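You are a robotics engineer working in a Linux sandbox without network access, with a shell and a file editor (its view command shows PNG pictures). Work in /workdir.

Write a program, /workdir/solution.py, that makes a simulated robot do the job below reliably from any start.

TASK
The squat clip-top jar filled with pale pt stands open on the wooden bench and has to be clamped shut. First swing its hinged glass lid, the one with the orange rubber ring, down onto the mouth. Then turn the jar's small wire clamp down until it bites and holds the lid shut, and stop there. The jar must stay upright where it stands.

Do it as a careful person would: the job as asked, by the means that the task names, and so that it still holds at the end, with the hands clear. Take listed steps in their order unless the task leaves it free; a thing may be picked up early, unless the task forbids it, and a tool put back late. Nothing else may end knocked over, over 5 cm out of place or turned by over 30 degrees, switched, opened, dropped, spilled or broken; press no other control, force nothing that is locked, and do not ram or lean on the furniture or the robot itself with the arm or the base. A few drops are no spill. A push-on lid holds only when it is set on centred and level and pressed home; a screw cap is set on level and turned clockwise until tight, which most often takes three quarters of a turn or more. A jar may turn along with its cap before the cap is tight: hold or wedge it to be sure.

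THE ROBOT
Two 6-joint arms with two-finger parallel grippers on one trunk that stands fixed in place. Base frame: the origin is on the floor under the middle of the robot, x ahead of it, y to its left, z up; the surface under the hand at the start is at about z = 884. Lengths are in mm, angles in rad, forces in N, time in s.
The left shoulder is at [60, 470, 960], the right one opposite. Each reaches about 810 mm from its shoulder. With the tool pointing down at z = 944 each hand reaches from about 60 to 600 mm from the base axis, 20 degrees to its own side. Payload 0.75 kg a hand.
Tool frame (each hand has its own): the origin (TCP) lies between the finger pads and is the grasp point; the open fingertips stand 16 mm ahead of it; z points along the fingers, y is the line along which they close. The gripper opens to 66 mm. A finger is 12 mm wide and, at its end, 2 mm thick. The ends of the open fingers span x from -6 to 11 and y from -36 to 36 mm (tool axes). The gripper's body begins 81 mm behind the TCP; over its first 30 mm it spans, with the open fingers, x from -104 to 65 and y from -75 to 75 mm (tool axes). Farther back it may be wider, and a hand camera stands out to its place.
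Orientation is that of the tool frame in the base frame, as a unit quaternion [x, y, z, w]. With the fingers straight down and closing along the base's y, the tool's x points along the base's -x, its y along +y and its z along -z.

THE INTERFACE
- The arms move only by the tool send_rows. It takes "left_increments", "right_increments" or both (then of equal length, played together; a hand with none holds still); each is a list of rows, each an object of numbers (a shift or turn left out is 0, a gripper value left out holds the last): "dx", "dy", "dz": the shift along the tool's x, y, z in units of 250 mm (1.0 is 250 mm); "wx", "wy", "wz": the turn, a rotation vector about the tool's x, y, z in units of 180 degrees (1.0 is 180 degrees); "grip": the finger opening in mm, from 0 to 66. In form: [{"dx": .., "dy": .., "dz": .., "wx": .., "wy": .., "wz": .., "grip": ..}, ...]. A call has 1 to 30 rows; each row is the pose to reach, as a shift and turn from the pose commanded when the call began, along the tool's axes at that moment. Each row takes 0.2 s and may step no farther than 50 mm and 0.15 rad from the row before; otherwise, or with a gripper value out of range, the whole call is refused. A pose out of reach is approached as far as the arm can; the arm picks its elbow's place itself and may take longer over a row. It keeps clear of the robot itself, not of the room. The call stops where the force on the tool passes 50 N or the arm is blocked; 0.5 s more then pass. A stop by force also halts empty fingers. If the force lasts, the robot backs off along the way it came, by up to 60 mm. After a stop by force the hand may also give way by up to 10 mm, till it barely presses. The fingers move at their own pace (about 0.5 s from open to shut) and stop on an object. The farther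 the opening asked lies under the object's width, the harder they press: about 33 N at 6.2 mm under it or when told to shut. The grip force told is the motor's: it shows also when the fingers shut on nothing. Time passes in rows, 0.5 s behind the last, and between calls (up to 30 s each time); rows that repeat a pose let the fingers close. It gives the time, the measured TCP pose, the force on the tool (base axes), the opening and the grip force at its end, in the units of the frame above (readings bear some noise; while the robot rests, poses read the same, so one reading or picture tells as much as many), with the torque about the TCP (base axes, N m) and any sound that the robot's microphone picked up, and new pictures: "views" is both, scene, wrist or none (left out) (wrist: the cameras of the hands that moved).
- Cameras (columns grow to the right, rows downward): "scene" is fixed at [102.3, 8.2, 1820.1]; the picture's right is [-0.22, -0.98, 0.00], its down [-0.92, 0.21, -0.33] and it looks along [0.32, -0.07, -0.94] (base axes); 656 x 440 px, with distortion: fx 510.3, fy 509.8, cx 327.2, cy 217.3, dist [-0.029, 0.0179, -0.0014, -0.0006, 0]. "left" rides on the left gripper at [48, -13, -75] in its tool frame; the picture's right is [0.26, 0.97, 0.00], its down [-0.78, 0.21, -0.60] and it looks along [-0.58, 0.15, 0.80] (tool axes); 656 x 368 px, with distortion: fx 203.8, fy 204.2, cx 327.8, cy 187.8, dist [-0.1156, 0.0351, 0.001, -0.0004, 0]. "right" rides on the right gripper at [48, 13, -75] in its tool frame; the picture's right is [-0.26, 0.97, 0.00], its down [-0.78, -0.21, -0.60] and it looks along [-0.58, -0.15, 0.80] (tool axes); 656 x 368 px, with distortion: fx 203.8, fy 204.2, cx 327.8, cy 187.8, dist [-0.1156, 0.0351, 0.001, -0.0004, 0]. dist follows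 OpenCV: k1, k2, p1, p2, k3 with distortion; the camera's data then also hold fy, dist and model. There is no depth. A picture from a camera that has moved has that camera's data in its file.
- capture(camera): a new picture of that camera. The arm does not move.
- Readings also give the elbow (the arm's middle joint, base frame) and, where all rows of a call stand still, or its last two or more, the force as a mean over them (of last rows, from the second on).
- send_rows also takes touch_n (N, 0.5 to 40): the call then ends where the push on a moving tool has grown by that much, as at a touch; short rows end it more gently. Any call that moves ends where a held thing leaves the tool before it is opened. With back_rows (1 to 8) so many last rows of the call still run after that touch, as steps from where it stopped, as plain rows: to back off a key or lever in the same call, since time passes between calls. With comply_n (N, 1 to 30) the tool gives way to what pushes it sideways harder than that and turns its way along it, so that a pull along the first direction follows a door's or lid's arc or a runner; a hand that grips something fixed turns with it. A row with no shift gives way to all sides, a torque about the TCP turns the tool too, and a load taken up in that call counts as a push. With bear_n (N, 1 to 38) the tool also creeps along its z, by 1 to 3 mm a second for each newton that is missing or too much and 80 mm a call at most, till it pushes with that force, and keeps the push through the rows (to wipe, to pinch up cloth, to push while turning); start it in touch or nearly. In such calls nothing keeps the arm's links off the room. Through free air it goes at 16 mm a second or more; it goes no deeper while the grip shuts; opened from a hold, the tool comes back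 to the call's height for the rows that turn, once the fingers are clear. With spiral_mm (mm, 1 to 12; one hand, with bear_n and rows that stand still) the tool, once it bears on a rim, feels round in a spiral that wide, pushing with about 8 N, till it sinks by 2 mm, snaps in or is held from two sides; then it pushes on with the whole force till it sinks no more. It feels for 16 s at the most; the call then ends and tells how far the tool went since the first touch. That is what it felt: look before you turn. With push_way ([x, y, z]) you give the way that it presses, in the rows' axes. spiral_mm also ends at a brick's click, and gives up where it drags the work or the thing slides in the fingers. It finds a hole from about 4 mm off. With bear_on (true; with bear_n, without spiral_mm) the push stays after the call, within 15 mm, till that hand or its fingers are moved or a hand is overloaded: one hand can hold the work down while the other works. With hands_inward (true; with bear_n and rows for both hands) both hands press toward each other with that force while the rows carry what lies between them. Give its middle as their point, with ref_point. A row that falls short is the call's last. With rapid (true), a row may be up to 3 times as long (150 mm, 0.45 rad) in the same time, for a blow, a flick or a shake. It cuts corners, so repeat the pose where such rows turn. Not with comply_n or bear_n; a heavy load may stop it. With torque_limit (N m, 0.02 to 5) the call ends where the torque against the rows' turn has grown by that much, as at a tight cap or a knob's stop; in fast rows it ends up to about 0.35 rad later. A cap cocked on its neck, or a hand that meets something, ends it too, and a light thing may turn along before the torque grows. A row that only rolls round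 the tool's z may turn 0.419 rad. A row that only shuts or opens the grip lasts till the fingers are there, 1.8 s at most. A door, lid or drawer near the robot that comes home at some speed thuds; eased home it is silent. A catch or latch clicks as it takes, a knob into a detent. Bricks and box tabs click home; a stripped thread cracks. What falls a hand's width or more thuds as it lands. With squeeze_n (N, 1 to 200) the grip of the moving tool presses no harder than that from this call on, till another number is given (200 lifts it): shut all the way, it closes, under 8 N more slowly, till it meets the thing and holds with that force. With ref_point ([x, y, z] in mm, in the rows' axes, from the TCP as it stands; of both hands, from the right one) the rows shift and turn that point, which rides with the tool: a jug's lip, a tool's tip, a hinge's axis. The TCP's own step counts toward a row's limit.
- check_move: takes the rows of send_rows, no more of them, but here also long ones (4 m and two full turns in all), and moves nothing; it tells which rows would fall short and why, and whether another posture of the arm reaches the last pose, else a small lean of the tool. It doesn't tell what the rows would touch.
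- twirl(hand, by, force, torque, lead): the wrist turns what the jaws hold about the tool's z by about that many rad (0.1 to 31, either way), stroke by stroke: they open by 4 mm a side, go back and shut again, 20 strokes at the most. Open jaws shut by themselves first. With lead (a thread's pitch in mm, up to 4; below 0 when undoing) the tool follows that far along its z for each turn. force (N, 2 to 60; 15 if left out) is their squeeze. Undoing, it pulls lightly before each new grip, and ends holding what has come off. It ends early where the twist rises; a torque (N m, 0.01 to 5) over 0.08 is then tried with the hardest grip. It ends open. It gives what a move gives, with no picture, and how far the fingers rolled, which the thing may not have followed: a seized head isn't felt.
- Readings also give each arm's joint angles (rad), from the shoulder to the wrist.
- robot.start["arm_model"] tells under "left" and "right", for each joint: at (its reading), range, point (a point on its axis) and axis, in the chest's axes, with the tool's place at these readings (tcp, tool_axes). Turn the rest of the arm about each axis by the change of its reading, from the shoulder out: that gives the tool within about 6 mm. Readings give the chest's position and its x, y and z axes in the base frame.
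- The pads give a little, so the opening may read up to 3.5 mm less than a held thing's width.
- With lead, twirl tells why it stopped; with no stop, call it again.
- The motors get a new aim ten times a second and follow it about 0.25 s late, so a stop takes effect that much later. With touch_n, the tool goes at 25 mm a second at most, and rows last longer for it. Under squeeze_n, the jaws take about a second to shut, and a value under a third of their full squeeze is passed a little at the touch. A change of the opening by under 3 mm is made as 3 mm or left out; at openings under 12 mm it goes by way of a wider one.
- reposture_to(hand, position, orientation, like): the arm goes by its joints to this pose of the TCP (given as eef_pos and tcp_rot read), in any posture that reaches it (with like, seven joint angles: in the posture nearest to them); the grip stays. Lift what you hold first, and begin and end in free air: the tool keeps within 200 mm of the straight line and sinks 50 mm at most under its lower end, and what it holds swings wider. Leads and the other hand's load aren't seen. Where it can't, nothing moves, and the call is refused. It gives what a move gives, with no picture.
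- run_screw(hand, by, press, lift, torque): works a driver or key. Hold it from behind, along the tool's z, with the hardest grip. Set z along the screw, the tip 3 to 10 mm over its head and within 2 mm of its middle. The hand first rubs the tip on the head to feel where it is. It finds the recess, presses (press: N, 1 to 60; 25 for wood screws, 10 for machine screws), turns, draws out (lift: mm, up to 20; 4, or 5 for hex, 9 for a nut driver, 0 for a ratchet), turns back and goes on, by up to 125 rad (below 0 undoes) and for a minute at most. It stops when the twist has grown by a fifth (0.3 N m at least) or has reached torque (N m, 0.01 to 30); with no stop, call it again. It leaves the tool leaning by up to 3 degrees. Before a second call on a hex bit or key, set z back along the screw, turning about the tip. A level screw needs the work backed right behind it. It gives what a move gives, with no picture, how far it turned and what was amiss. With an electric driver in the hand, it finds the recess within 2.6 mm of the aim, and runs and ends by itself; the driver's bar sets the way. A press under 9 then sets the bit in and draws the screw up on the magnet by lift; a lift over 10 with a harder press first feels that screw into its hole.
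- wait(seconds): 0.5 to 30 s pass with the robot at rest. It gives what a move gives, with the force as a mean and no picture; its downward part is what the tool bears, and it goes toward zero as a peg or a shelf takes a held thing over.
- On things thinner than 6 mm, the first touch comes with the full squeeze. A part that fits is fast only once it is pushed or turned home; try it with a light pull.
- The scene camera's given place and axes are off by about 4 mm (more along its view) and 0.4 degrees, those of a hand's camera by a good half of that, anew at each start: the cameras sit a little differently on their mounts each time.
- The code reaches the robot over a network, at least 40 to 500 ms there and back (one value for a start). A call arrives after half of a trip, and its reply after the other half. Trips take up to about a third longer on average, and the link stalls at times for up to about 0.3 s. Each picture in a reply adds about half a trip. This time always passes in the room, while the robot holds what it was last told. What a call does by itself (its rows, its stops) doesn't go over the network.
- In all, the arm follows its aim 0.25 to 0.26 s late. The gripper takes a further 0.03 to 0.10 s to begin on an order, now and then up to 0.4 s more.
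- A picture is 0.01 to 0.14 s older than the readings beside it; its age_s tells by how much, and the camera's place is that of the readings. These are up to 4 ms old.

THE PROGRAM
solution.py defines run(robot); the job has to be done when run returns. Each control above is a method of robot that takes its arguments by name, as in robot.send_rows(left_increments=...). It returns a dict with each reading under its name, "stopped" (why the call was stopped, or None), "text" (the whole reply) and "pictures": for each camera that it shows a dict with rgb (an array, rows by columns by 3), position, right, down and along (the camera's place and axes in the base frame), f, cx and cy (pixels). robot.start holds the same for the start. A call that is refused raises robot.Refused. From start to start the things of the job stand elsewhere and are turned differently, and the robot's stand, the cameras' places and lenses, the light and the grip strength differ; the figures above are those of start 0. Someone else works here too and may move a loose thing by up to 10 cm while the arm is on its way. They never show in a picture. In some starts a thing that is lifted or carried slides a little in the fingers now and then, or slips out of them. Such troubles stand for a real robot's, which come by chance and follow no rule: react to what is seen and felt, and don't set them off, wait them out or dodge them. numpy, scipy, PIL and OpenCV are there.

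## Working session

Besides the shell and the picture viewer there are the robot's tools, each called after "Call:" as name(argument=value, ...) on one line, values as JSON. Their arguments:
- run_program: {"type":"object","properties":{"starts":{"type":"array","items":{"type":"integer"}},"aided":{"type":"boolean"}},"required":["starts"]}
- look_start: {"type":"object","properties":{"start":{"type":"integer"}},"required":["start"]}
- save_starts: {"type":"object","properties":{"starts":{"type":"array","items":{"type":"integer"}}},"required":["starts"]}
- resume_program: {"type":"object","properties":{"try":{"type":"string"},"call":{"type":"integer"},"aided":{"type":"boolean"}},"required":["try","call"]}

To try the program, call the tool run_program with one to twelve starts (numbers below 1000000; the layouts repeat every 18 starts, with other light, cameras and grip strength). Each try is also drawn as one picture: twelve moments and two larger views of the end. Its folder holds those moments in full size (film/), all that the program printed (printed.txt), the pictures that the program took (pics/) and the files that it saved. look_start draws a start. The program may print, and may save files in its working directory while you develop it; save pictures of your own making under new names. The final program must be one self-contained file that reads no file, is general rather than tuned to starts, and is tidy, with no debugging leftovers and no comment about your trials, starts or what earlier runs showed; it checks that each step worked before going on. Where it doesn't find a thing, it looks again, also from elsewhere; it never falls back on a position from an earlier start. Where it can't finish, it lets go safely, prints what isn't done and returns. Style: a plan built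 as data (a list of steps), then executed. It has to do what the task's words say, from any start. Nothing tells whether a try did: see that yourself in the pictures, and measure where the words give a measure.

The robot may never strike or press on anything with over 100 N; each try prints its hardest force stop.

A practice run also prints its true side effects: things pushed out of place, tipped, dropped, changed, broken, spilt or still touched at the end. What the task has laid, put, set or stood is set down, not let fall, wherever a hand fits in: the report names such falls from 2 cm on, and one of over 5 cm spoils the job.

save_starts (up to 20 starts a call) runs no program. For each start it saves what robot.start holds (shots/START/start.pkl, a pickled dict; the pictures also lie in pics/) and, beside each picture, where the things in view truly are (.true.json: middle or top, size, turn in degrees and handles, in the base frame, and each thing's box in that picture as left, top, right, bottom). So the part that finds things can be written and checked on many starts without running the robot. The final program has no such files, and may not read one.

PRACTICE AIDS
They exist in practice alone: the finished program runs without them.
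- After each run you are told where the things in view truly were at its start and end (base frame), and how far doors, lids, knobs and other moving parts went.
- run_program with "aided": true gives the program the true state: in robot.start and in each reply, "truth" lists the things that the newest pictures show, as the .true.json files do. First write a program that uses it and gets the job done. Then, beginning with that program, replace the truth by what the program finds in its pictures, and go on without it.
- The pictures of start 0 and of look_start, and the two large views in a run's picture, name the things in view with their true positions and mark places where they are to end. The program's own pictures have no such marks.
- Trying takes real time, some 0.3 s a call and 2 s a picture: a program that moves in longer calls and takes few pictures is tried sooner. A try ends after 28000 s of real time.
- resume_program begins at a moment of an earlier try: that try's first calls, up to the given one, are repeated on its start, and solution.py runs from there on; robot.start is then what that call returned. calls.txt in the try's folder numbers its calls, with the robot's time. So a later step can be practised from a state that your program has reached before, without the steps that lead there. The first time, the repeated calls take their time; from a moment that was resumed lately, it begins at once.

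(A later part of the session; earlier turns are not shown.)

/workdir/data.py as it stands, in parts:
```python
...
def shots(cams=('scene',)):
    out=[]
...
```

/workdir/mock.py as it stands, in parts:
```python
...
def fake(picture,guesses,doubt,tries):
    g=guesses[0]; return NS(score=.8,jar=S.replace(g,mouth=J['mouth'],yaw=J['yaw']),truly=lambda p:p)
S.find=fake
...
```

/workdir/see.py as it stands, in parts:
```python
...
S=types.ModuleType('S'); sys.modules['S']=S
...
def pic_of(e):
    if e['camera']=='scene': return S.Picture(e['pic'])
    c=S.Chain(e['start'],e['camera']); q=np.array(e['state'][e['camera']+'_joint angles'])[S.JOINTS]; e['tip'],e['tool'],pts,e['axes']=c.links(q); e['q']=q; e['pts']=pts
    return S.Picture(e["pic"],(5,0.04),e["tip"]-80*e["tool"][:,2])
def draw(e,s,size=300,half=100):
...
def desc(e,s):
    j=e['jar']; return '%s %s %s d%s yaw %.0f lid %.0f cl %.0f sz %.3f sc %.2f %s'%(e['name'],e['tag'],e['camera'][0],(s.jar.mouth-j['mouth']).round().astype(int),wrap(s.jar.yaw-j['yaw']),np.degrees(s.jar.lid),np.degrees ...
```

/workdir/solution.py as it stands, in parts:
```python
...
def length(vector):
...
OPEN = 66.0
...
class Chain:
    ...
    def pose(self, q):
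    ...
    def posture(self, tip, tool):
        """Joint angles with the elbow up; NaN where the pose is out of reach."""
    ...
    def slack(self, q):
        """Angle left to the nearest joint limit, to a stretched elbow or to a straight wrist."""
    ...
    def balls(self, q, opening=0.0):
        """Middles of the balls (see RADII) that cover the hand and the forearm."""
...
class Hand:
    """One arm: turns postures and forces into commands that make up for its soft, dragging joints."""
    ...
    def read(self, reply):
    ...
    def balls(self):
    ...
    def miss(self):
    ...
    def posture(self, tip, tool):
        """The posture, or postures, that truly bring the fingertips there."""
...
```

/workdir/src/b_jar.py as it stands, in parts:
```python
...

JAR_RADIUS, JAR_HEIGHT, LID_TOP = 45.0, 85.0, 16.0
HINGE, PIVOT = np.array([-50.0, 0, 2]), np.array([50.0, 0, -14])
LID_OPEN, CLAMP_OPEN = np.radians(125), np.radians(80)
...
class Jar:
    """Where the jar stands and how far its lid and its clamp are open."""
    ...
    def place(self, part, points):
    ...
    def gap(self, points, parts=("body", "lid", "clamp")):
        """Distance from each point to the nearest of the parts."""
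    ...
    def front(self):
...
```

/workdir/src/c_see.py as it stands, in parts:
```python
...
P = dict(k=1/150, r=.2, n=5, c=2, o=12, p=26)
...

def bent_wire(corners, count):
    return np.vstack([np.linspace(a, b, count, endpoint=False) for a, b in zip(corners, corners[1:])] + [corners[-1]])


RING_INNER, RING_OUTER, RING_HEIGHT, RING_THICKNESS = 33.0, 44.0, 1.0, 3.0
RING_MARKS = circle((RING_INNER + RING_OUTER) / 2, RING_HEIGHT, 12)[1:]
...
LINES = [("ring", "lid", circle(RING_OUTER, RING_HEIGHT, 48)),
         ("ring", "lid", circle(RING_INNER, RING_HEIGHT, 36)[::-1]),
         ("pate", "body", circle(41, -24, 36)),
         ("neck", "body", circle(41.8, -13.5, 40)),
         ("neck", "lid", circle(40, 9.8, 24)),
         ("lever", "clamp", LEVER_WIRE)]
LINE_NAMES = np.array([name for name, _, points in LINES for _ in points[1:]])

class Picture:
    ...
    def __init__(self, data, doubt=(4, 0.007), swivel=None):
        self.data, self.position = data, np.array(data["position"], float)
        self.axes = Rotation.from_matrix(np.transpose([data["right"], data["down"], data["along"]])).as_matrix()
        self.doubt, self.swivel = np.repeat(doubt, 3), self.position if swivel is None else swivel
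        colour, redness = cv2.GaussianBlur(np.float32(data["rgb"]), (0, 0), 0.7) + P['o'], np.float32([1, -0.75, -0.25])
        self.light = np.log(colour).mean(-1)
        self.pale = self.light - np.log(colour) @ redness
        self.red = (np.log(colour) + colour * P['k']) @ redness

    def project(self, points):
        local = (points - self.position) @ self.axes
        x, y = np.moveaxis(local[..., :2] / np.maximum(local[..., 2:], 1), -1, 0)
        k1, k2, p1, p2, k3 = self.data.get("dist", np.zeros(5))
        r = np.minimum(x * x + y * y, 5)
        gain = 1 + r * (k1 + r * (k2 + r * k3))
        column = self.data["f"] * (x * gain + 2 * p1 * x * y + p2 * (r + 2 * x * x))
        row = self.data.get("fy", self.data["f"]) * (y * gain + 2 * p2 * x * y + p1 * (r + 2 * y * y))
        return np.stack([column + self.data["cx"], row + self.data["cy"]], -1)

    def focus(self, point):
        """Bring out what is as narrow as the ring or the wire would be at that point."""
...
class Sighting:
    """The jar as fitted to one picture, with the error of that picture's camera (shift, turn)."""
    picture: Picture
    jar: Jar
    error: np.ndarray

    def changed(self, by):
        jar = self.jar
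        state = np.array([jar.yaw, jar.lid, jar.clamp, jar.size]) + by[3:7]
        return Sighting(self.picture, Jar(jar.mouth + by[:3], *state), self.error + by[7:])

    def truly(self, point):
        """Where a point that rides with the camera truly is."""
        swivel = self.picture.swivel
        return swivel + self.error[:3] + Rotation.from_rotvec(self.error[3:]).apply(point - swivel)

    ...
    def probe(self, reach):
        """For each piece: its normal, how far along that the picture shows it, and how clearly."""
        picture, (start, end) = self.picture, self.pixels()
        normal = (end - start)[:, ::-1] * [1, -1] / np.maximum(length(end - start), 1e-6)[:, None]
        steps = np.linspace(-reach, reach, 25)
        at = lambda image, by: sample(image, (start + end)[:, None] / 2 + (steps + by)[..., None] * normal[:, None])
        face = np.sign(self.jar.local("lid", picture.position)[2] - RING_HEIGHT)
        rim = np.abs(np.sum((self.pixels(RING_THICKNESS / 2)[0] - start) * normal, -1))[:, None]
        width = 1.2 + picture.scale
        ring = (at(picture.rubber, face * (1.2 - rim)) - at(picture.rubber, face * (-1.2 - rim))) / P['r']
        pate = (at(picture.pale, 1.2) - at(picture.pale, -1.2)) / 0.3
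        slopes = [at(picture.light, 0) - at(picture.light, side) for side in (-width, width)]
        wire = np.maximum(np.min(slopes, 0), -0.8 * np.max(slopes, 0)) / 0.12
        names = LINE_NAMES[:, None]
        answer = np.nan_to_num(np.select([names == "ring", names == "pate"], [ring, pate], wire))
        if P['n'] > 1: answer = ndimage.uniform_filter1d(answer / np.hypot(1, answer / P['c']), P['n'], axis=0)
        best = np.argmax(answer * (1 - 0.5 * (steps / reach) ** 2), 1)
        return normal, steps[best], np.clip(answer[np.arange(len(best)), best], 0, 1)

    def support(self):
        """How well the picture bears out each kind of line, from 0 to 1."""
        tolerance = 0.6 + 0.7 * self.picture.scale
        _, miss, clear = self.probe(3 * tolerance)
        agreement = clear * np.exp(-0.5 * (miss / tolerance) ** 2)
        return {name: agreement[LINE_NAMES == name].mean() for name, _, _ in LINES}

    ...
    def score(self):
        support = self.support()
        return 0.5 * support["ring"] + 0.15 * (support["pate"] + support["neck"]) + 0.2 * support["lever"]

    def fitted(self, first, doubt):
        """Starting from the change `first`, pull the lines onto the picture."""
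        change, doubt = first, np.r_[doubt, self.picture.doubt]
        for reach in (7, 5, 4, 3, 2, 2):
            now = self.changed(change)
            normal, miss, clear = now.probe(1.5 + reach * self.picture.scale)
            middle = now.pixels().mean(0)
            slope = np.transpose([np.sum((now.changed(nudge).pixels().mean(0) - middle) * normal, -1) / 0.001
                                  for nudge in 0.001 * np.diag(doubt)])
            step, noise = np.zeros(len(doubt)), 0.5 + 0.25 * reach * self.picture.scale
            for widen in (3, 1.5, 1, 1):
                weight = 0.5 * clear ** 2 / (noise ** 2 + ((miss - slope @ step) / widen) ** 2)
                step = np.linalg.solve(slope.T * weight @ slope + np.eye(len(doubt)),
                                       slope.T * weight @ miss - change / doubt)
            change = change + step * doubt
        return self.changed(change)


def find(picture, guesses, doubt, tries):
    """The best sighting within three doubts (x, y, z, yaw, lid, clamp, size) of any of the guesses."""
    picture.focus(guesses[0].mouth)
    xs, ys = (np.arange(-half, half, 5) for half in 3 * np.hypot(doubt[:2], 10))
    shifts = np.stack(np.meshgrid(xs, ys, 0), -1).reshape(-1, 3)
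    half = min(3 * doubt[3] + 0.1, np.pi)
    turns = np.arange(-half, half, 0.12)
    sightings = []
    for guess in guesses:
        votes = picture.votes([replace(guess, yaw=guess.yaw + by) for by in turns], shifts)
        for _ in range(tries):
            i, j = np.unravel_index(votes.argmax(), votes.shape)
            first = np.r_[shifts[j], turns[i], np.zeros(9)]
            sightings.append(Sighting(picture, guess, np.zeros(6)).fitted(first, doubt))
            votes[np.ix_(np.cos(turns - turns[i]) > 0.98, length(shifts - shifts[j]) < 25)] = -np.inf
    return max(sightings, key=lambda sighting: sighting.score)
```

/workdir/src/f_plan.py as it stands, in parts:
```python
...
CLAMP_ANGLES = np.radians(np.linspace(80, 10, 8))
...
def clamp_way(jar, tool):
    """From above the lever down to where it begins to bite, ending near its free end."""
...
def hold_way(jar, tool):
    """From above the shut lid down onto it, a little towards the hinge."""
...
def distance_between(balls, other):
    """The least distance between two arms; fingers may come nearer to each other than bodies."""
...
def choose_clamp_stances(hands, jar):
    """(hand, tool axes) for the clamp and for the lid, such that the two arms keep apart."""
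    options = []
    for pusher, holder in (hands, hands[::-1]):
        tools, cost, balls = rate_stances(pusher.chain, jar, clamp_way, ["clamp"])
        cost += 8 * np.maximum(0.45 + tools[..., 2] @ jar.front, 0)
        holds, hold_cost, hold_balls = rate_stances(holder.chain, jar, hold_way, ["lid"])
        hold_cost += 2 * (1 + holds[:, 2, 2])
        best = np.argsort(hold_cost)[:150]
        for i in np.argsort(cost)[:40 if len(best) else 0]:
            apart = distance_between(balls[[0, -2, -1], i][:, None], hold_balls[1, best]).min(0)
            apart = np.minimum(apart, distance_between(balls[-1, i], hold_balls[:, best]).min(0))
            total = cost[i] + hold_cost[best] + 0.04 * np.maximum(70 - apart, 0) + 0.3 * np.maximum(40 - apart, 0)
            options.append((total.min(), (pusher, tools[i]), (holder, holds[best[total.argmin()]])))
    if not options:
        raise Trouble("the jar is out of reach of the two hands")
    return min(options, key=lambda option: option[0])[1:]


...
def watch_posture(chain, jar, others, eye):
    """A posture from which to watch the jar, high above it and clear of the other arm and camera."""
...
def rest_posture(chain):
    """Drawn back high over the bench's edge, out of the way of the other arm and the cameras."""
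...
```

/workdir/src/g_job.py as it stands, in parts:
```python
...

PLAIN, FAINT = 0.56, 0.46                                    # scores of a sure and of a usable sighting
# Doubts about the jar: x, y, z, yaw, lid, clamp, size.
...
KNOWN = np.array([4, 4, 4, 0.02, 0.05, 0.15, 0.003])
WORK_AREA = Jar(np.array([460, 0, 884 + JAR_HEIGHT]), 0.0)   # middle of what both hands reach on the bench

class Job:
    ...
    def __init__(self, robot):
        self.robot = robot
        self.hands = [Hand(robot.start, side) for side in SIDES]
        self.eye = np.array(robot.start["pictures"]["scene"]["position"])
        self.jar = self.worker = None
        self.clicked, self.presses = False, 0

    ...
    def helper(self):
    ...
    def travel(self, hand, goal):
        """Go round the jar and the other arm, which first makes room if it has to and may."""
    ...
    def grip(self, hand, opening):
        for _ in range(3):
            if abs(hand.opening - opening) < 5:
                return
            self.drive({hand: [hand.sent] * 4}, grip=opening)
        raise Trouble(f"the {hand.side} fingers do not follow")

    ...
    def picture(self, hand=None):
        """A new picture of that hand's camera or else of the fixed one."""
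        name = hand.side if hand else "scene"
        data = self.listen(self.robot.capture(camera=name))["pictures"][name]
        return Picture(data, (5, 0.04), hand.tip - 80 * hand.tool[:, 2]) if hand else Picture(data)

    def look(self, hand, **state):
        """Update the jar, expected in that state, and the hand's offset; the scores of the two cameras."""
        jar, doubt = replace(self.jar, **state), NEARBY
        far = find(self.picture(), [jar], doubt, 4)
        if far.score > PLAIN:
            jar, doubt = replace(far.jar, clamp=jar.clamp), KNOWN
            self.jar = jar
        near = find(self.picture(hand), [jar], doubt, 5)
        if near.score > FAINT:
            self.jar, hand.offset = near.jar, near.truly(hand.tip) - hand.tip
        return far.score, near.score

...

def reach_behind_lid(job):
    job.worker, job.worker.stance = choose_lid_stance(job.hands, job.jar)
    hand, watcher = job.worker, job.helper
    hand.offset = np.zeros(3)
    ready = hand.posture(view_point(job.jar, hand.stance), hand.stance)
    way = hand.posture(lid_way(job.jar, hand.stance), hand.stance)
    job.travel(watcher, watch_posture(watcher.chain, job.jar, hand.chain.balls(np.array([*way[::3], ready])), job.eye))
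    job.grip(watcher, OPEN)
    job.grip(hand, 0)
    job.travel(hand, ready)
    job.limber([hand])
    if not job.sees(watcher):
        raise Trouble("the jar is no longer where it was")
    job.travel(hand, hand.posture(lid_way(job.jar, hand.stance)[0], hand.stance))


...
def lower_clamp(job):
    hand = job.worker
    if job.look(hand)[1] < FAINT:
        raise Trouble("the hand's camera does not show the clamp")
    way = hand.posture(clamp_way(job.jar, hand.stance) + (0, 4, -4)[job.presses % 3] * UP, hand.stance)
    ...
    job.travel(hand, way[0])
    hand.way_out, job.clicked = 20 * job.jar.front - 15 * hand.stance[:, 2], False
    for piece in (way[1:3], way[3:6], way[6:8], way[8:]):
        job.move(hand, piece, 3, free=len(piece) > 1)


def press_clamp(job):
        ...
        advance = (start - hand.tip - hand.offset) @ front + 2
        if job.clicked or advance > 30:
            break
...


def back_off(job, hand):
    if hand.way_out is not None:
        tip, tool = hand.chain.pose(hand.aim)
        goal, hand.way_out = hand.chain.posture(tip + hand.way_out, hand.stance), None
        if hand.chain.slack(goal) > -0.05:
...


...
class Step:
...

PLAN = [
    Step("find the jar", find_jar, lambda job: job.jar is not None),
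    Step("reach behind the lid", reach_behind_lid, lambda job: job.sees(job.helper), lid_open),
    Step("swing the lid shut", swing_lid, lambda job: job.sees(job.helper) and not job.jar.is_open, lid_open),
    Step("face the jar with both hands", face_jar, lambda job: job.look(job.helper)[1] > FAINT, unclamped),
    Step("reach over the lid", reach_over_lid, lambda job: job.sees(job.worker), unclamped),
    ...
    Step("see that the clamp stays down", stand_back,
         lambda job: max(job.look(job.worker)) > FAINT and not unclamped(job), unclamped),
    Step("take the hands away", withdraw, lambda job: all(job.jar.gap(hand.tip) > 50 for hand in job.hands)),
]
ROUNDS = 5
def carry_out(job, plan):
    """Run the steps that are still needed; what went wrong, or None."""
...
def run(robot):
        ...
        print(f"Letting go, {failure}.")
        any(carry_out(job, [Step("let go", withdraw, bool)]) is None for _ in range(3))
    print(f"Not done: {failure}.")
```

```bash
cd /workdir && python3 - <<'EOF'
import re
def sub(f,*pairs):
    s=open(f).read()
    for a,b in pairs:
        assert s.count(a)==1,(f,a,s.count(a))
        s=s.replace(a,b)
    open(f,'w').write(s)
s=open('src/c_see.py').read()
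s=re.sub(r"P = dict.*\n\n\n","",s)
i=s.index("        colour, redness"); j=s.index("\n    def project")
s=s[:i]+'''        colour = cv2.GaussianBlur(np.float32(data["rgb"]), (0, 0), 0.7) + 12
        self.light = np.log(colour).mean(-1)
        self.pale = self.light - np.log(colour) @ REDNESS
        self.red = (np.log(colour + 18) + colour / 80) @ REDNESS
'''+s[j:]
s=s.replace("P['p']","32").replace("P['r']","0.24").replace("if P['n'] > 1: ","").replace("P['c']","2").replace("P['n']","5")
s=s.replace("RING_INNER, RING_OUTER, RING_HEIGHT, RING_T","REDNESS = np.float32([1, -0.75, -0.25])\nRING_INNER, RING_OUTER, RING_HEIGHT, RING_T")
s=s[:s.index("def find(")]+'''def find(picture, guesses, doubt, tries):
    """The best sighting within three doubts (x, y, z, yaw, lid, clamp, size) of any of the guesses."""
    picture.focus(guesses[0].mouth)
    slop = picture.doubt[0] + picture.doubt[3] * length(guesses[0].mouth - picture.position)
    xs, ys = (steps_up_to(3 * np.hypot(own, slop), 5) for own in doubt[:2])
    shifts = np.stack(np.meshgrid(xs, ys, 0), -1).reshape(-1, 3)
    turns = steps_up_to(min(3 * np.hypot(doubt[3], picture.doubt[3]), np.pi), 0.12)
    sightings = []
    for guess in guesses:
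        votes = picture.votes([replace(guess, yaw=guess.yaw + by) for by in turns], shifts)
        unfitted = Sighting(picture, guess, np.zeros(6), 6 * (guess.clamp - guesses[0].clamp) ** 2)
        for _ in range(tries):
            i, j = np.unravel_index(votes.argmax(), votes.shape)
            sightings.append(unfitted.fitted(np.r_[shifts[j], turns[i], np.zeros(9)], doubt))
            votes[np.ix_(np.cos(turns - turns[i]) > 0.995, length(shifts - shifts[j]) < 25)] = -np.inf
    return max(sightings, key=lambda sighting: sighting.score)


'''
open('src/c_see.py','w').write(s)
sub('src/c_see.py',
('def bent_wire','''def steps_up_to(limit, step):
    return step * np.arange(-round(limit / step), round(limit / step) + 1)


def bent_wire'''),
('''    error: np.ndarray

    def changed(self, by):''','''    error: np.ndarray
    surprise: float                                          # sum of squares of the fit's changes, in doubts

    def changed(self, by, surprise=0.0):'''),
("*state), self.error + by[7:])","*state), self.error + by[7:], self.surprise + surprise)"),
('''        support = self.support()
        return 0.5 * support["ring"] + 0.15 * (support["pate"] + support["neck"]) + 0.2 * support["lever"]
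''','''        return sum(LINE_WEIGHTS[name] * share for name, share in self.support().items()) - 0.004 * self.surprise
'''),
("LINE_NAMES = ",'LINE_WEIGHTS = {"ring": 0.5, "pate": 0.15, "neck": 0.15, "lever": 0.2}\nLINE_NAMES = '),
("for name, _, _ in LINES}","for name in LINE_WEIGHTS}"),
("        return self.changed(change)\n","        return self.changed(change, np.sum((change / doubt) ** 2))\n"))
sub('src/b_jar.py',("85.0, 16.0","85.0, 18.0"))
sub('src/f_plan.py',('''        hold_cost += 2 * (1 + holds[:, 2, 2])
''','''        edge, flat, end = np.abs(holds[:, 2]).T              # the fingers' ends and flats grip, their edges slip
        hold_cost += 2 * (1 - end) + 40 * np.maximum(np.minimum(0.84 - end, 1.6 * edge - flat), 0)
'''))
s=open('src/g_job.py').read()
i=s.index("PLAIN, FAINT"); j=s.index("WORK_AREA =")
s=s[:i]+'''SURE, PLAIN, FAINT = 0.61, 0.52, 0.44                        # scores of sightings
# Doubts about the jar: x, y, z, yaw, lid, clamp, size.
ANYWHERE = np.array([85, 125, 10, 9, 0.12, 0.2, 0.015])
AROUND = np.array([50, 50, 10, 9, 0.12, 0.2, 0.015])
SHOVED = np.array([40, 40, 2, 0.08, 0.05, 0.15, 0.003])
NEARBY = np.array([15, 15, 1, 0.04, 0.05, 0.15, 0.003])
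KNOWN = np.array([6, 6, 4, 0.025, 0.05, 0.15, 0.003])
'''+s[j:]
i=s.index("    def look("); j=s.index("def reach_behind_lid")
s=s[:i]+'''    def look(self, hand):
        """Update the jar and the hand's offset; whether the fixed camera and the hand's showed the jar."""
        far = find(self.picture(), [self.jar], NEARBY, 4)
        if far.score > PLAIN:
            self.jar = replace(self.jar, mouth=far.jar.mouth, yaw=(far if self.jar.is_open else self).jar.yaw)
        near = find(self.picture(hand), variants(self.jar, [self.jar.lid]), KNOWN, 6)
        if near.score > FAINT:
            self.jar = replace(self.jar, yaw=near.jar.yaw, clamp=near.jar.clamp)
            hand.offset = near.truly(hand.tip) - hand.tip + self.jar.mouth - near.jar.mouth
        return far.score > PLAIN, near.score > FAINT

    def sees(self, hand, within=12.0):
        """Whether the jar still shows where it was."""
        before = self.jar.mouth - hand.offset
        return any(self.look(hand)) and length(self.jar.mouth - hand.offset - before) < within


# ---------------------------------------------------------------------------- the steps

def variants(jar, lids):
    """The jar with each of these lid angles, its clamp as believed or else still up."""
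    clamps = [jar.clamp] if jar.clamp > CLAMP_OPEN - 0.3 else [jar.clamp, CLAMP_OPEN]
    return [replace(jar, lid=lid, clamp=clamp) for clamp in clamps for lid in lids]


def search(picture, spot, doubt, last):
    """The best sighting round that spot; one that goes with what was last known is preferred."""
    if last is None:
        return find(picture, variants(spot, [LID_OPEN, LID_OPEN - 0.4]), doubt, 12)
    anew = find(picture, variants(spot, [LID_OPEN, LID_OPEN - 0.4, 0]), doubt, 12)
    kept = find(picture, variants(last, [LID_OPEN, 0]), SHOVED, 6)
    return anew if anew.score > kept.score + 0.06 else kept


def most_credible(sightings):
    """Credit and jar of the best sighting, where agreement between two cameras counts extra."""
    def credit(seen):
        return seen.score + 0.12 * any(
            other.score > FAINT and length(other.picture.position - seen.picture.position) > 100
            and length(other.jar.place("lid", RING_MARKS) - seen.jar.place("lid", RING_MARKS)).max() < 30
            for other in sightings)

    best = max(sightings, key=credit)
    return credit(best), best.jar


def find_jar(job):
    """Look with the fixed camera and, while that leaves doubt, with the hands from several places."""
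    sightings = [search(job.picture(), WORK_AREA, ANYWHERE, job.jar)]
    for shift in (None, None, [0, -130, 0], [0, 130, 0], [100, -60, 0], [-60, 60, 0], None):
        credit, best = most_credible(sightings)
        if credit > SURE:
            break
        spot = best if shift is None else replace(WORK_AREA, mouth=WORK_AREA.mouth + shift)
        job.worker = job.helper if job.worker else min(job.hands, key=lambda hand: length(hand.tip - spot.mouth))
        job.travel(job.helper, rest_posture(job.helper.chain))
        job.travel(job.worker, watch_posture(job.worker.chain, spot, [job.helper.balls()], job.eye))
        job.grip(job.worker, OPEN)
        sightings += [search(job.picture(job.worker), replace(spot, clamp=CLAMP_OPEN), AROUND, job.jar),
                      search(job.picture(), WORK_AREA, ANYWHERE, job.jar)]
    credit, best = most_credible(sightings)
    job.found = credit > FAINT
    if job.found:
        job.jar = best if best.is_open else replace(best, lid=0)


'''+s[j:]
open('src/g_job.py','w').write(s)
sub('src/g_job.py',
("(5, 0.04)","(5, 0.05)"),
("self.clicked, self.presses = False, 0","self.found = self.clicked = False\n        self.presses = 0"),
("    hand.offset = np.zeros(3)\n    ready","    hand.offset = watcher.offset = np.zeros(3)\n    ready"),
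("job.sees(watcher)","job.sees(watcher, within=35)"),
("    if job.look(hand)[1] < FAINT:","    if not job.look(hand)[1]:"),
("    hand.way_out, job.clicked = 20 * job.jar.front - 15 * hand.stance[:, 2], False\n","    hand.way_out = 20 * job.jar.front - 15 * hand.stance[:, 2]\n    job.jar, job.clicked = replace(job.jar, clamp=CLAMP_ANGLES[-1]), False\n"),
("advance > 30:","advance > 12 + 0.2 * force or length(holder.miss()) > 16:"),
("tip, tool = hand.chain.pose(hand.aim)\n        goal","tip = hand.chain.pose(hand.aim)[0]\n        goal"),
("job.jar is not None)","job.found)"),
("job.sees(job.helper) and not job.jar.is_open","job.sees(job.helper, within=25)"),
("job.look(job.helper)[1] > FAINT","job.look(job.worker)[1] and job.look(job.helper)[1]"),
("max(job.look(job.worker)) > FAINT","any(job.look(job.worker))"),
('''        any(carry_out(job, [Step("let go", withdraw, bool)]) is None for _ in range(3))
''','''        for _ in range(3):
            if carry_out(job, [RETREAT]) is None:
                break
'''),
('''    Step("take the hands away", withdraw, lambda job: all(job.jar.gap(hand.tip) > 50 for hand in job.hands)),
''','''    RETREAT,
'''),
("PLAN = [\n",'''RETREAT = Step("take the hands away", withdraw, lambda job: all(length(hand.miss()) < 40 for hand in job.hands))
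PLAN = [
'''))
EOF
sed -i 's/(5,0.04)/(5,0.05)/; s/s.score()/s.score/' see.py
cat src/[a-g]_*.py dbg.py > solution.py; export OMP_NUM_THREADS=1 OPENBLAS_NUM_THREADS=1; python3 mock.py 0 8 11 14; cat > t10.py <<'EOF'
from see import *
from dataclasses import replace
from multiprocessing import Pool
exec(open('src/g_job.py').read(),S.__dict__)
np.set_printoptions(precision=2,suppress=True,linewidth=200)
E=shots()
def one(i):
    e=E[i]; s=S.search(pic_of(e),S.WORK_AREA,S.ANYWHERE,None); t=desc(e,s)[:-20]
    if i<18:
        H=[S.Hand(e['start'],k) for k in S.SIDES]; j=replace(S.Jar(**e['jar']),lid=0)
        (p,a),(h,b)=S.choose_clamp_stances(H,j)
        qa=p.chain.posture(S.clamp_way(j,a)[-1],a); qb=h.chain.posture(S.hold_way(j,b)[-1],b)
        t+=' %s push %s hold %s apart %.0f slack %.2f %.2f'%(p.side[0],-j.front@a,-b[2],S.distance_between(p.chain.balls(qa),h.chain.balls(qb)),p.chain.slack(qa),h.chain.slack(qb))
    return t
for t in Pool().map(one,range(len(E))): print(t.replace('start s',''))
EOF
time python3 t10.py
```

```text
0  d[ 7  0 -3] yaw -0 lid 125 cl 81 sz 0.995 sc 0.83 l push [-0.71 -0.35  0.61] hold [ 0.45 -0.26  0.86] apart 69 slack 0.31 0.78
1  d[-3 -1 11] yaw 0 lid 124 cl 77 sz 0.997 sc 0.83 r push [-0.99 -0.11  0.09] hold [ 0.35 -0.61  0.71] apart 71 slack 0.45 0.53
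2  d[ 3 -2 -3] yaw -1 lid 125 cl 79 sz 0.997 sc 0.86 l push [-0.91 -0.4   0.1 ] hold [0.31 0.53 0.79] apart 56 slack 0.44 0.53
3  d[ 6 -8  0] yaw -0 lid 124 cl 75 sz 1.008 sc 0.86 l push [-0.51 -0.63  0.59] hold [ 0.45 -0.26  0.86] apart 76 slack 0.39 0.73
4  d[-6 -9  1] yaw 1 lid 123 cl 77 sz 1.007 sc 0.85 l push [-0.86  0.19  0.47] hold [ 0.45 -0.26  0.86] apart 67 slack 0.51 0.75
5  d[1 5 7] yaw 0 lid 126 cl 76 sz 0.994 sc 0.84 l push [0.77 0.24 0.59] hold [ 0.41 -0.    0.91] apart 71 slack 0.38 0.90
6  d[ 3 -2  2] yaw -0 lid 124 cl 77 sz 1.001 sc 0.87 l push [-0.7  -0.44  0.57] hold [0.   0.62 0.79] apart 74 slack 0.40 0.66
7  d[2 2 2] yaw 0 lid 124 cl 78 sz 1.005 sc 0.83 r push [-0.95  0.14  0.28] hold [ 0.35 -0.61  0.71] apart 67 slack 0.53 0.40
8  d[ 5 -4  9] yaw 0 lid 124 cl 77 sz 0.995 sc 0.85 l push [-0.9  -0.43  0.07] hold [ 0.48 -0.83  0.29] apart 62 slack 0.43 0.27
9  d[ 4 -4  3] yaw 0 lid 127 cl 80 sz 0.999 sc 0.68 l push [-0.91  0.07  0.4 ] hold [0.31 0.53 0.79] apart 83 slack 0.33 0.63
10  d[-6  1 -3] yaw 0 lid 123 cl 79 sz 1.000 sc 0.80 r push [-0.88 -0.16  0.45] hold [ 0.26 -0.45  0.86] apart 76 slack 0.55 0.72
11  d[-2  5 -1] yaw -0 lid 125 cl 78 sz 1.006 sc 0.88 l push [-0.8  -0.3   0.52] hold [ 0.45 -0.26  0.86] apart 74 slack 0.29 0.51
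12  d[8 4 4] yaw 0 lid 125 cl 77 sz 1.011 sc 0.77 r push [-0.65 -0.72  0.23] hold [ 0.39 -0.68  0.62] apart 61 slack 0.60 0.42
13  d[4 0 5] yaw 0 lid 123 cl 78 sz 0.998 sc 0.84 r push [-0.39  0.74  0.55] hold [0.31 0.53 0.79] apart 83 slack 0.37 0.54
14  d[4 5 2] yaw -0 lid 124 cl 79 sz 1.002 sc 0.88 r push [-0.11  0.84  0.53] hold [ 0.52 -0.    0.86] apart 64 slack 0.38 0.81
15  d[3 6 6] yaw 0 lid 123 cl 85 sz 0.992 sc 0.85 l push [-0.68 -0.45  0.57] hold [0.   0.62 0.79] apart 64 slack 0.34 0.37
16  d[-2  3 10] yaw -0 lid 124 cl 77 sz 0.997 sc 0.88 l push [-0.83  0.25  0.49] hold [ 0.45 -0.26  0.86] apart 72 slack 0.40 0.64
17  d[ 1 -8 -1] yaw 0 lid 125 cl 81 sz 0.996 sc 0.77 l push [-0.61 -0.64  0.48] hold [0.35 0.61 0.71] apart 71 slack 0.53 0.52
18  d[ 7  8 -3] yaw 0 lid 126 cl 85 sz 0.994 sc 0.72
19  d[ 9 -2  8] yaw 0 lid 125 cl 79 sz 0.992 sc 0.75
20  d[2 2 2] yaw -0 lid 124 cl 82 sz 1.008 sc 0.76
21  d[ 6 -4 -3] yaw 0 lid 124 cl 81 sz 1.003 sc 0.84
22  d[ 7 -2  1] yaw -0 lid 124 cl 80 sz 1.008 sc 0.81
23  d[1 8 4] yaw 0 lid 125 cl 78 sz 0.988 sc 0.75
24  d[  7 -10  -3] yaw -0 lid 124 cl 80 sz 0.993 sc 0.77
25  d[ 3 -3  0] yaw -0 lid 124 cl 81 sz 1.001 sc 0.87
26  d[6 0 3] yaw 0 lid 126 cl 78 sz 0.989 sc 0.80
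27  d[5 1 3] yaw -0 lid 125 cl 78 sz 1.000 sc 0.82
28  d[ 7  1 -1] yaw 0 lid 124 cl 81 sz 1.004 sc 0.87
29  d[ 4 -5 -4] yaw 0 lid 124 cl 76 sz 0.999 sc 0.82
30  d[ 5 -4  0] yaw 0 lid 124 cl 80 sz 0.999 sc 0.69
31  d[3 3 8] yaw -0 lid 124 cl 75 sz 1.004 sc 0.84
32  d[7 1 2] yaw -1 lid 125 cl 76 sz 1.000 sc 0.81
33  d[-8  1  5] yaw 0 lid 124 cl 80 sz 0.990 sc 0.86
34  d[-2  6  8] yaw -0 lid 125 cl 76 sz 0.992 sc 0.86
35  d[7 9 5] yaw 0 lid 125 cl 78 sz 1.006 sc 0.90
50001  d[ 1 -3  7] yaw -0 lid 125 cl 75 sz 0.995 sc 0.83
777777  d[-4 -4  2] yaw -0 lid 125 cl 77 sz 0.985 sc 0.79Traceback (most recent call last):
  File "/workdir/mock.py", line 38, in <module>
    m=Mock(int(i)); m.click=False; os.chdir('/tmp'); t=time.time(); S.run(m); os.chdir('/workdir'); print(i,m.n,round(m.t),round(time.time()-t,1),[l.split()[1][0]+l.split()[2] for l in S.TXT if 'route' in l]); S.TXT.clear()
                                                                    ~~~~~^^^
  File "/workdir/solution.py", line 977, in run
    try: _run(Spy(robot))
         ~~~~^^^^^^^^^^^^
  File "/workdir/solution.py", line 930, in run
    failure = carry_out(job, PLAN)
  File "/workdir/solution.py", line 919, in carry_out
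    step.do(job)
    ~~~~~~~^^^^^
  File "/workdir/solution.py", line 970, in g
    def g(job): job.robot.tag=f.__name__; say(f.__name__); f(job)
                                                           ~^^^^^
  File "/workdir/solution.py", line 746, in find_jar
    credit, best = most_credible(sightings)
                   ~~~~~~~~~~~~~^^^^^^^^^^^
  File "/workdir/solution.py", line 738, in most_credible
    best = max(sightings, key=credit)
  File "/workdir/solution.py", line 733, in credit
    return seen.score + 0.12 * any(
                               ~~~^
        other.score > FAINT and length(other.picture.position - seen.picture.position) > 100
        ^^^^^^^^^^^^^^^^^^^^^^^^^^^^^^^^^^^^^^^^^^^^^^^^^^^^^^^^^^^^^^^^^^^^^^^^^^^^^^^^^^^^
        and length(other.jar.place("lid", RING_MARKS) - seen.jar.place("lid", RING_MARKS)).max() < 30
        ^^^^^^^^^^^^^^^^^^^^^^^^^^^^^^^^^^^^^^^^^^^^^^^^^^^^^^^^^^^^^^^^^^^^^^^^^^^^^^^^^^^^^^^^^^^^^
        for other in sightings)
        ^^^^^^^^^^^^^^^^^^^^^^^
  File "/workdir/solution.py", line 734, in <genexpr>
    other.score > FAINT and length(other.picture.position - seen.picture.position) > 100
                                   ^^^^^^^^^^^^^
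AttributeError: 'types.SimpleNamespace' object has no attribute 'picture'

real	1m52.267s
user	3m17.024s
sys	0m15.798s
```

```bash
cd /workdir && cat > ed.py <<'EOF'
def sub(f,*pairs):
    s=open(f).read()
    for a,b in pairs:
        assert s.count(a)==1,(f,a,s.count(a))
        s=s.replace(a,b)
    open(f,'w').write(s)
EOF
python3 - <<'EOF'
from ed import sub
sub('src/c_see.py',('''        return sum(LINE_WEIGHTS[name] * share for name, share in self.support().items()) - 0.004 * self.surprise
''','''        """From 0 to 1, and never much more than the ring's support."""
        support = self.support()
        total = sum(LINE_WEIGHTS[name] * share for name, share in support.items())
        return min(total, support["ring"] + 0.1) - 0.004 * self.surprise
'''))
sub('mock.py',("NS(score=.8,","NS(score=.8,picture=picture,"))
EOF
cat src/[a-g]_*.py dbg.py > solution.py; export OMP_NUM_THREADS=1 OPENBLAS_NUM_THREADS=1; python3 mock.py 0 8 11 14; wc -l src/*
```

```text
Done: the lid is shut and the clamp has clicked home.
0 44 122 4.5 ['l-54.8', 'r0.0', 'r0.2', 'r0.0', 'r0.0', 'l-24.2', 'r-11.5', 'l-1.8', 'r-11.0', 'l0.0']
Letting go, could not press the clamp until it bites: its check failed.
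Letting go, could not press the clamp until it bites: its check failed.
Done: the lid is shut and the clamp has clicked home.
8 130 379 9.0 ['r-4.7', 'l-48.9', 'l-4.3', 'l-24.7', 'l-19.5', 'r0.0', 'r0.0', 'l0.8', 'r-10.2', 'l0.0', 'r-102.5', 'l-48.9', 'l-4.3', 'l-24.7', 'l-19.5', 'r0.0', 'r0.0', 'l-0.8', 'r-9.6', 'l0.0', 'r-102.5', 'l-48.9', 'l-4.3', 'l-24.7', 'l-19.5', 'r0.0', 'r0.0', 'l-2.8', 'r-9.0', 'l0.0']
Done: the lid is shut and the clamp has clicked home.
11 45 125 4.3 ['l0.0', 'r0.0', 'r0.0', 'r0.0', 'r0.0', 'l-37.1', 'r-11.5', 'l-0.8', 'r-11.6', 'l0.0']
Done: the lid is shut and the clamp has clicked home.
14 44 127 4.5 ['r-119.9', 'l-29.8', 'l0.0', 'l0.2', 'l0.0', 'r-44.9', 'l-11.4', 'r-1.5', 'l-11.4', 'r0.0']
   47 src/a_head.py
   61 src/b_jar.py
  174 src/c_see.py
   88 src/d_kin.py
   74 src/e_hand.py
  170 src/f_plan.py
  327 src/g_job.py
  941 total
```

Call:
run_program(starts=[11,13,14,15], aided=true)

```text
start 11: the program ran to its end; ended at 200 s after 98 calls; force stops 0; side effects: none; picture: runs/022_start11/film.png
truly, at the start (base frame, mm): clip jar lid middle [497.0, -52.0, 1012.0], turned to 125.0 degrees (shut 0.0, open 125.0); clip jar clamp middle [370.0, 35.0, 957.0], turned to 80.0 degrees (shut 0.0, open 80.0); pork pate clip jar middle [427.0, -4.0, 931.0], turned -124.0 degrees; tomato middle [448.0, -262.0, 915.0], turned -127.0 degrees; tomato middle [515.0, -246.0, 917.0], turned -97.0 degrees; tomato middle [454.0, -336.0, 916.0], turned 4.0 degrees; tomato middle [521.0, -315.0, 916.0], turned 171.0 degrees; tomato middle [441.0, -406.0, 917.0], turned -175.0 degrees; tomato middle [578.0, -275.0, 917.0], turned 11.0 degrees; tomato middle [506.0, -382.0, 917.0], turned -57.0 degrees
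truly, at the end (base frame, mm): clip jar lid middle [454.0, -17.0, 982.0], turned to -0.0 degrees (shut 0.0, open 125.0); clip jar clamp middle [408.0, 6.0, 940.0], turned to -0.0 degrees (shut 0.0, open 80.0); tomato middle [441.0, -406.0, 917.0], turned -175.0 degrees; tomato middle [454.0, -336.0, 916.0], turned 4.0 degrees; tomato middle [448.0, -262.0, 915.0], turned -127.0 degrees; tomato middle [506.0, -382.0, 917.0], turned -57.0 degrees; tomato middle [521.0, -315.0, 916.0], turned 171.0 degrees; tomato middle [502.0, -451.0, 917.0], turned 116.0 degrees; tomato tray middle [510.0, -381.0, 914.0], turned -89.0 degrees; tomato middle [515.0, -246.0, 917.0], turned -97.0 degrees; tomato middle [475.0, -514.0, 916.0], turned 116.0 degrees; tomato middle [579.0, -374.0, 917.0], turned 53.0 degrees; tomato middle [578.0, -275.0, 917.0], turned 11.0 degrees; tomato middle [571.0, -447.0, 918.0], turned -172.0 degrees; tomato middle [582.0, -515.0, 916.0], turned 162.0 degrees; pork pate clip jar middle [454.0, -17.0, 931.0], turned -117.0 degrees
truly, parts that move: clip jar lid turns from 0 (shut) to 125 (open) degrees: 125 at the start, -0 to 125 on the way, -0 at the end; clip jar clamp turns from 0 (shut) to 80 (open) degrees: 80 at the start, -0 to 80 on the way, -0 at the end; tomato mill crank turns from 0 (shut) to 360 (open) degrees: -0 at the start, -0 to -0 on the way, -0 at the end
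Letting go, could not press the clamp until it bites: its check failed.
Done: the lid is shut and the clamp has clicked home.

start 13: the program ran to its end; ended at 128 s after 58 calls; force stops 0; side effects: none; picture: runs/022_start13/film.png
truly, at the start (base frame, mm): clip jar lid middle [490.0, 50.0, 1002.0], turned to 125.0 degrees (shut 0.0, open 125.0); clip jar clamp middle [483.0, -103.0, 947.0], turned to 80.0 degrees (shut 0.0, open 80.0); pork pate clip jar middle [486.0, -34.0, 921.0], turned -3.0 degrees
truly, at the end (base frame, mm): clip jar lid middle [485.0, -31.0, 972.0], turned to -0.0 degrees (shut 0.0, open 125.0); clip jar clamp middle [486.0, -82.0, 930.0], turned to -0.0 degrees (shut 0.0, open 80.0); tomato middle [468.0, -545.0, 905.0], turned -131.0 degrees; tomato middle [537.0, -534.0, 907.0], turned -102.0 degrees; tomato middle [468.0, -619.0, 906.0], turned 0.0 degrees
truly, parts that move: clip jar lid turns from 0 (shut) to 125 (open) degrees: 125 at the start, -0 to 125 on the way, -0 at the end; clip jar clamp turns from 0 (shut) to 80 (open) degrees: 80 at the start, -0 to 80 on the way, -0 at the end; cherry stoner plunger slides from 0 (shut) to 58 (open) mm: -0 at the start, -0 to -0 on the way, -0 at the end
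Done: the lid is shut and the clamp has clicked home.

start 14: the program ran to its end; ended at 108 s after 54 calls; force stops 0; side effects: none; picture: runs/022_start14/film.png
truly, at the start (base frame, mm): clip jar lid middle [520.0, 119.0, 1008.0], turned to 125.0 degrees (shut 0.0, open 125.0); clip jar clamp middle [380.0, 57.0, 952.0], turned to 80.0 degrees (shut 0.0, open 80.0); tomato middle [368.0, -483.0, 912.0], turned -171.0 degrees; tomato middle [376.0, -413.0, 911.0], turned 8.0 degrees; tomato middle [431.0, -455.0, 912.0], turned -53.0 degrees; tomato middle [433.0, -524.0, 912.0], turned 120.0 degrees; tomato middle [365.0, -340.0, 911.0], turned -123.0 degrees; tomato middle [410.0, -589.0, 912.0], turned 120.0 degrees; tomato tray middle [435.0, -454.0, 909.0], turned -85.0 degrees; tomato middle [442.0, -387.0, 911.0], turned 175.0 degrees; tomato middle [430.0, -319.0, 912.0], turned -93.0 degrees; tomato middle [501.0, -515.0, 913.0], turned -168.0 degrees; pork pate clip jar middle [444.0, 85.0, 926.0], turned -66.0 degrees; tomato middle [504.0, -441.0, 912.0], turned 57.0 degrees; tomato middle [495.0, -343.0, 912.0], turned 16.0 degrees; tomato middle [517.0, -582.0, 912.0], turned 166.0 degrees
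truly, at the end (base frame, mm): clip jar lid middle [444.0, 85.0, 977.0], turned to -0.0 degrees (shut 0.0, open 125.0); clip jar clamp middle [397.0, 64.0, 935.0], turned to -0.0 degrees (shut 0.0, open 80.0); tomato middle [365.0, -340.0, 911.0], turned -123.0 degrees; tomato middle [376.0, -413.0, 911.0], turned 8.0 degrees; tomato middle [430.0, -319.0, 912.0], turned -93.0 degrees; tomato middle [368.0, -483.0, 912.0], turned -171.0 degrees; tomato middle [442.0, -387.0, 911.0], turned 175.0 degrees; tomato middle [431.0, -455.0, 912.0], turned -53.0 degrees; tomato tray middle [435.0, -454.0, 909.0], turned -85.0 degrees; tomato middle [495.0, -343.0, 912.0], turned 16.0 degrees; tomato middle [433.0, -524.0, 912.0], turned 120.0 degrees; tomato middle [504.0, -441.0, 912.0], turned 57.0 degrees; crown cap middle [533.0, 316.0, 890.0], turned -175.0 degrees; crown cap middle [536.0, 280.0, 890.0], turned -175.0 degrees; tomato middle [410.0, -589.0, 912.0], turned 120.0 degrees; tomato middle [501.0, -515.0, 913.0], turned -168.0 degrees
truly, parts that move: clip jar lid turns from 0 (shut) to 125 (open) degrees: 125 at the start, -0 to 125 on the way, -0 at the end; clip jar clamp turns from 0 (shut) to 80 (open) degrees: 80 at the start, 0 to 80 on the way, -0 at the end; cherry stoner plunger slides from 0 (shut) to 58 (open) mm: -0 at the start, -0 to -0 on the way, -0 at the end; crown capper ram slides from 0 (shut) to 42 (open) mm: -0 at the start, -0 to -0 on the way, -0 at the end; walnut cracker lever turns from 0 (shut) to 77 (open) degrees: -0 at the start, -0 to -0 on the way, -0 at the end
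Done: the lid is shut and the clamp has clicked home.

start 15: the program ran to its end; ended at 128 s after 56 calls; force stops 0; side effects: none; picture: runs/022_start15/film.png
truly, at the start (base frame, mm): clip jar lid middle [523.0, -18.0, 998.0], turned to 125.0 degrees (shut 0.0, open 125.0); clip jar clamp middle [374.0, 20.0, 943.0], turned to 80.0 degrees (shut 0.0, open 80.0); pork pate clip jar middle [442.0, 3.0, 916.0], turned -104.0 degrees; tomato middle [449.0, -168.0, 901.0], turned -122.0 degrees; tomato middle [462.0, -242.0, 901.0], turned 9.0 degrees; tomato middle [515.0, -146.0, 902.0], turned -92.0 degrees; tomato middle [455.0, -312.0, 902.0], turned -170.0 degrees; tomato middle [527.0, -214.0, 901.0], turned 176.0 degrees; tomato middle [518.0, -282.0, 903.0], turned -52.0 degrees; tomato tray middle [521.0, -281.0, 899.0], turned -84.0 degrees; tomato middle [580.0, -169.0, 902.0], turned 17.0 degrees; tomato middle [520.0, -351.0, 902.0], turned 121.0 degrees; tomato middle [590.0, -268.0, 902.0], turned 58.0 degrees
truly, at the end (base frame, mm): clip jar lid middle [442.0, 4.0, 967.0], turned to -0.0 degrees (shut 0.0, open 125.0); clip jar clamp middle [392.0, 16.0, 925.0], turned to -0.0 degrees (shut 0.0, open 80.0); tomato middle [455.0, -312.0, 902.0], turned -170.0 degrees; tomato middle [462.0, -242.0, 901.0], turned 9.0 degrees; tomato middle [498.0, -417.0, 902.0], turned 121.0 degrees; tomato middle [520.0, -351.0, 902.0], turned 121.0 degrees; tomato middle [449.0, -168.0, 901.0], turned -122.0 degrees; tomato middle [518.0, -282.0, 903.0], turned -52.0 degrees; tomato tray middle [521.0, -281.0, 899.0], turned -84.0 degrees; tomato middle [527.0, -214.0, 901.0], turned 176.0 degrees; tomato middle [515.0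, -146.0, 902.0], turned -92.0 degrees; tomato middle [589.0, -341.0, 903.0], turned -167.0 degrees; tomato middle [590.0, -268.0, 902.0], turned 58.0 degrees; tomato middle [605.0, -408.0, 902.0], turned 167.0 degrees; tomato middle [580.0, -169.0, 902.0], turned 17.0 degrees
truly, parts that move: clip jar lid turns from 0 (shut) to 125 (open) degrees: 125 at the start, -0 to 125 on the way, -0 at the end; clip jar clamp turns from 0 (shut) to 80 (open) degrees: 80 at the start, -0 to 80 on the way, -0 at the end; tomato mill crank turns from 0 (shut) to 360 (open) degrees: -0 at the start, -0 to -0 on the way, -0 at the end
Done: the lid is shut and the clamp has clicked home.
```

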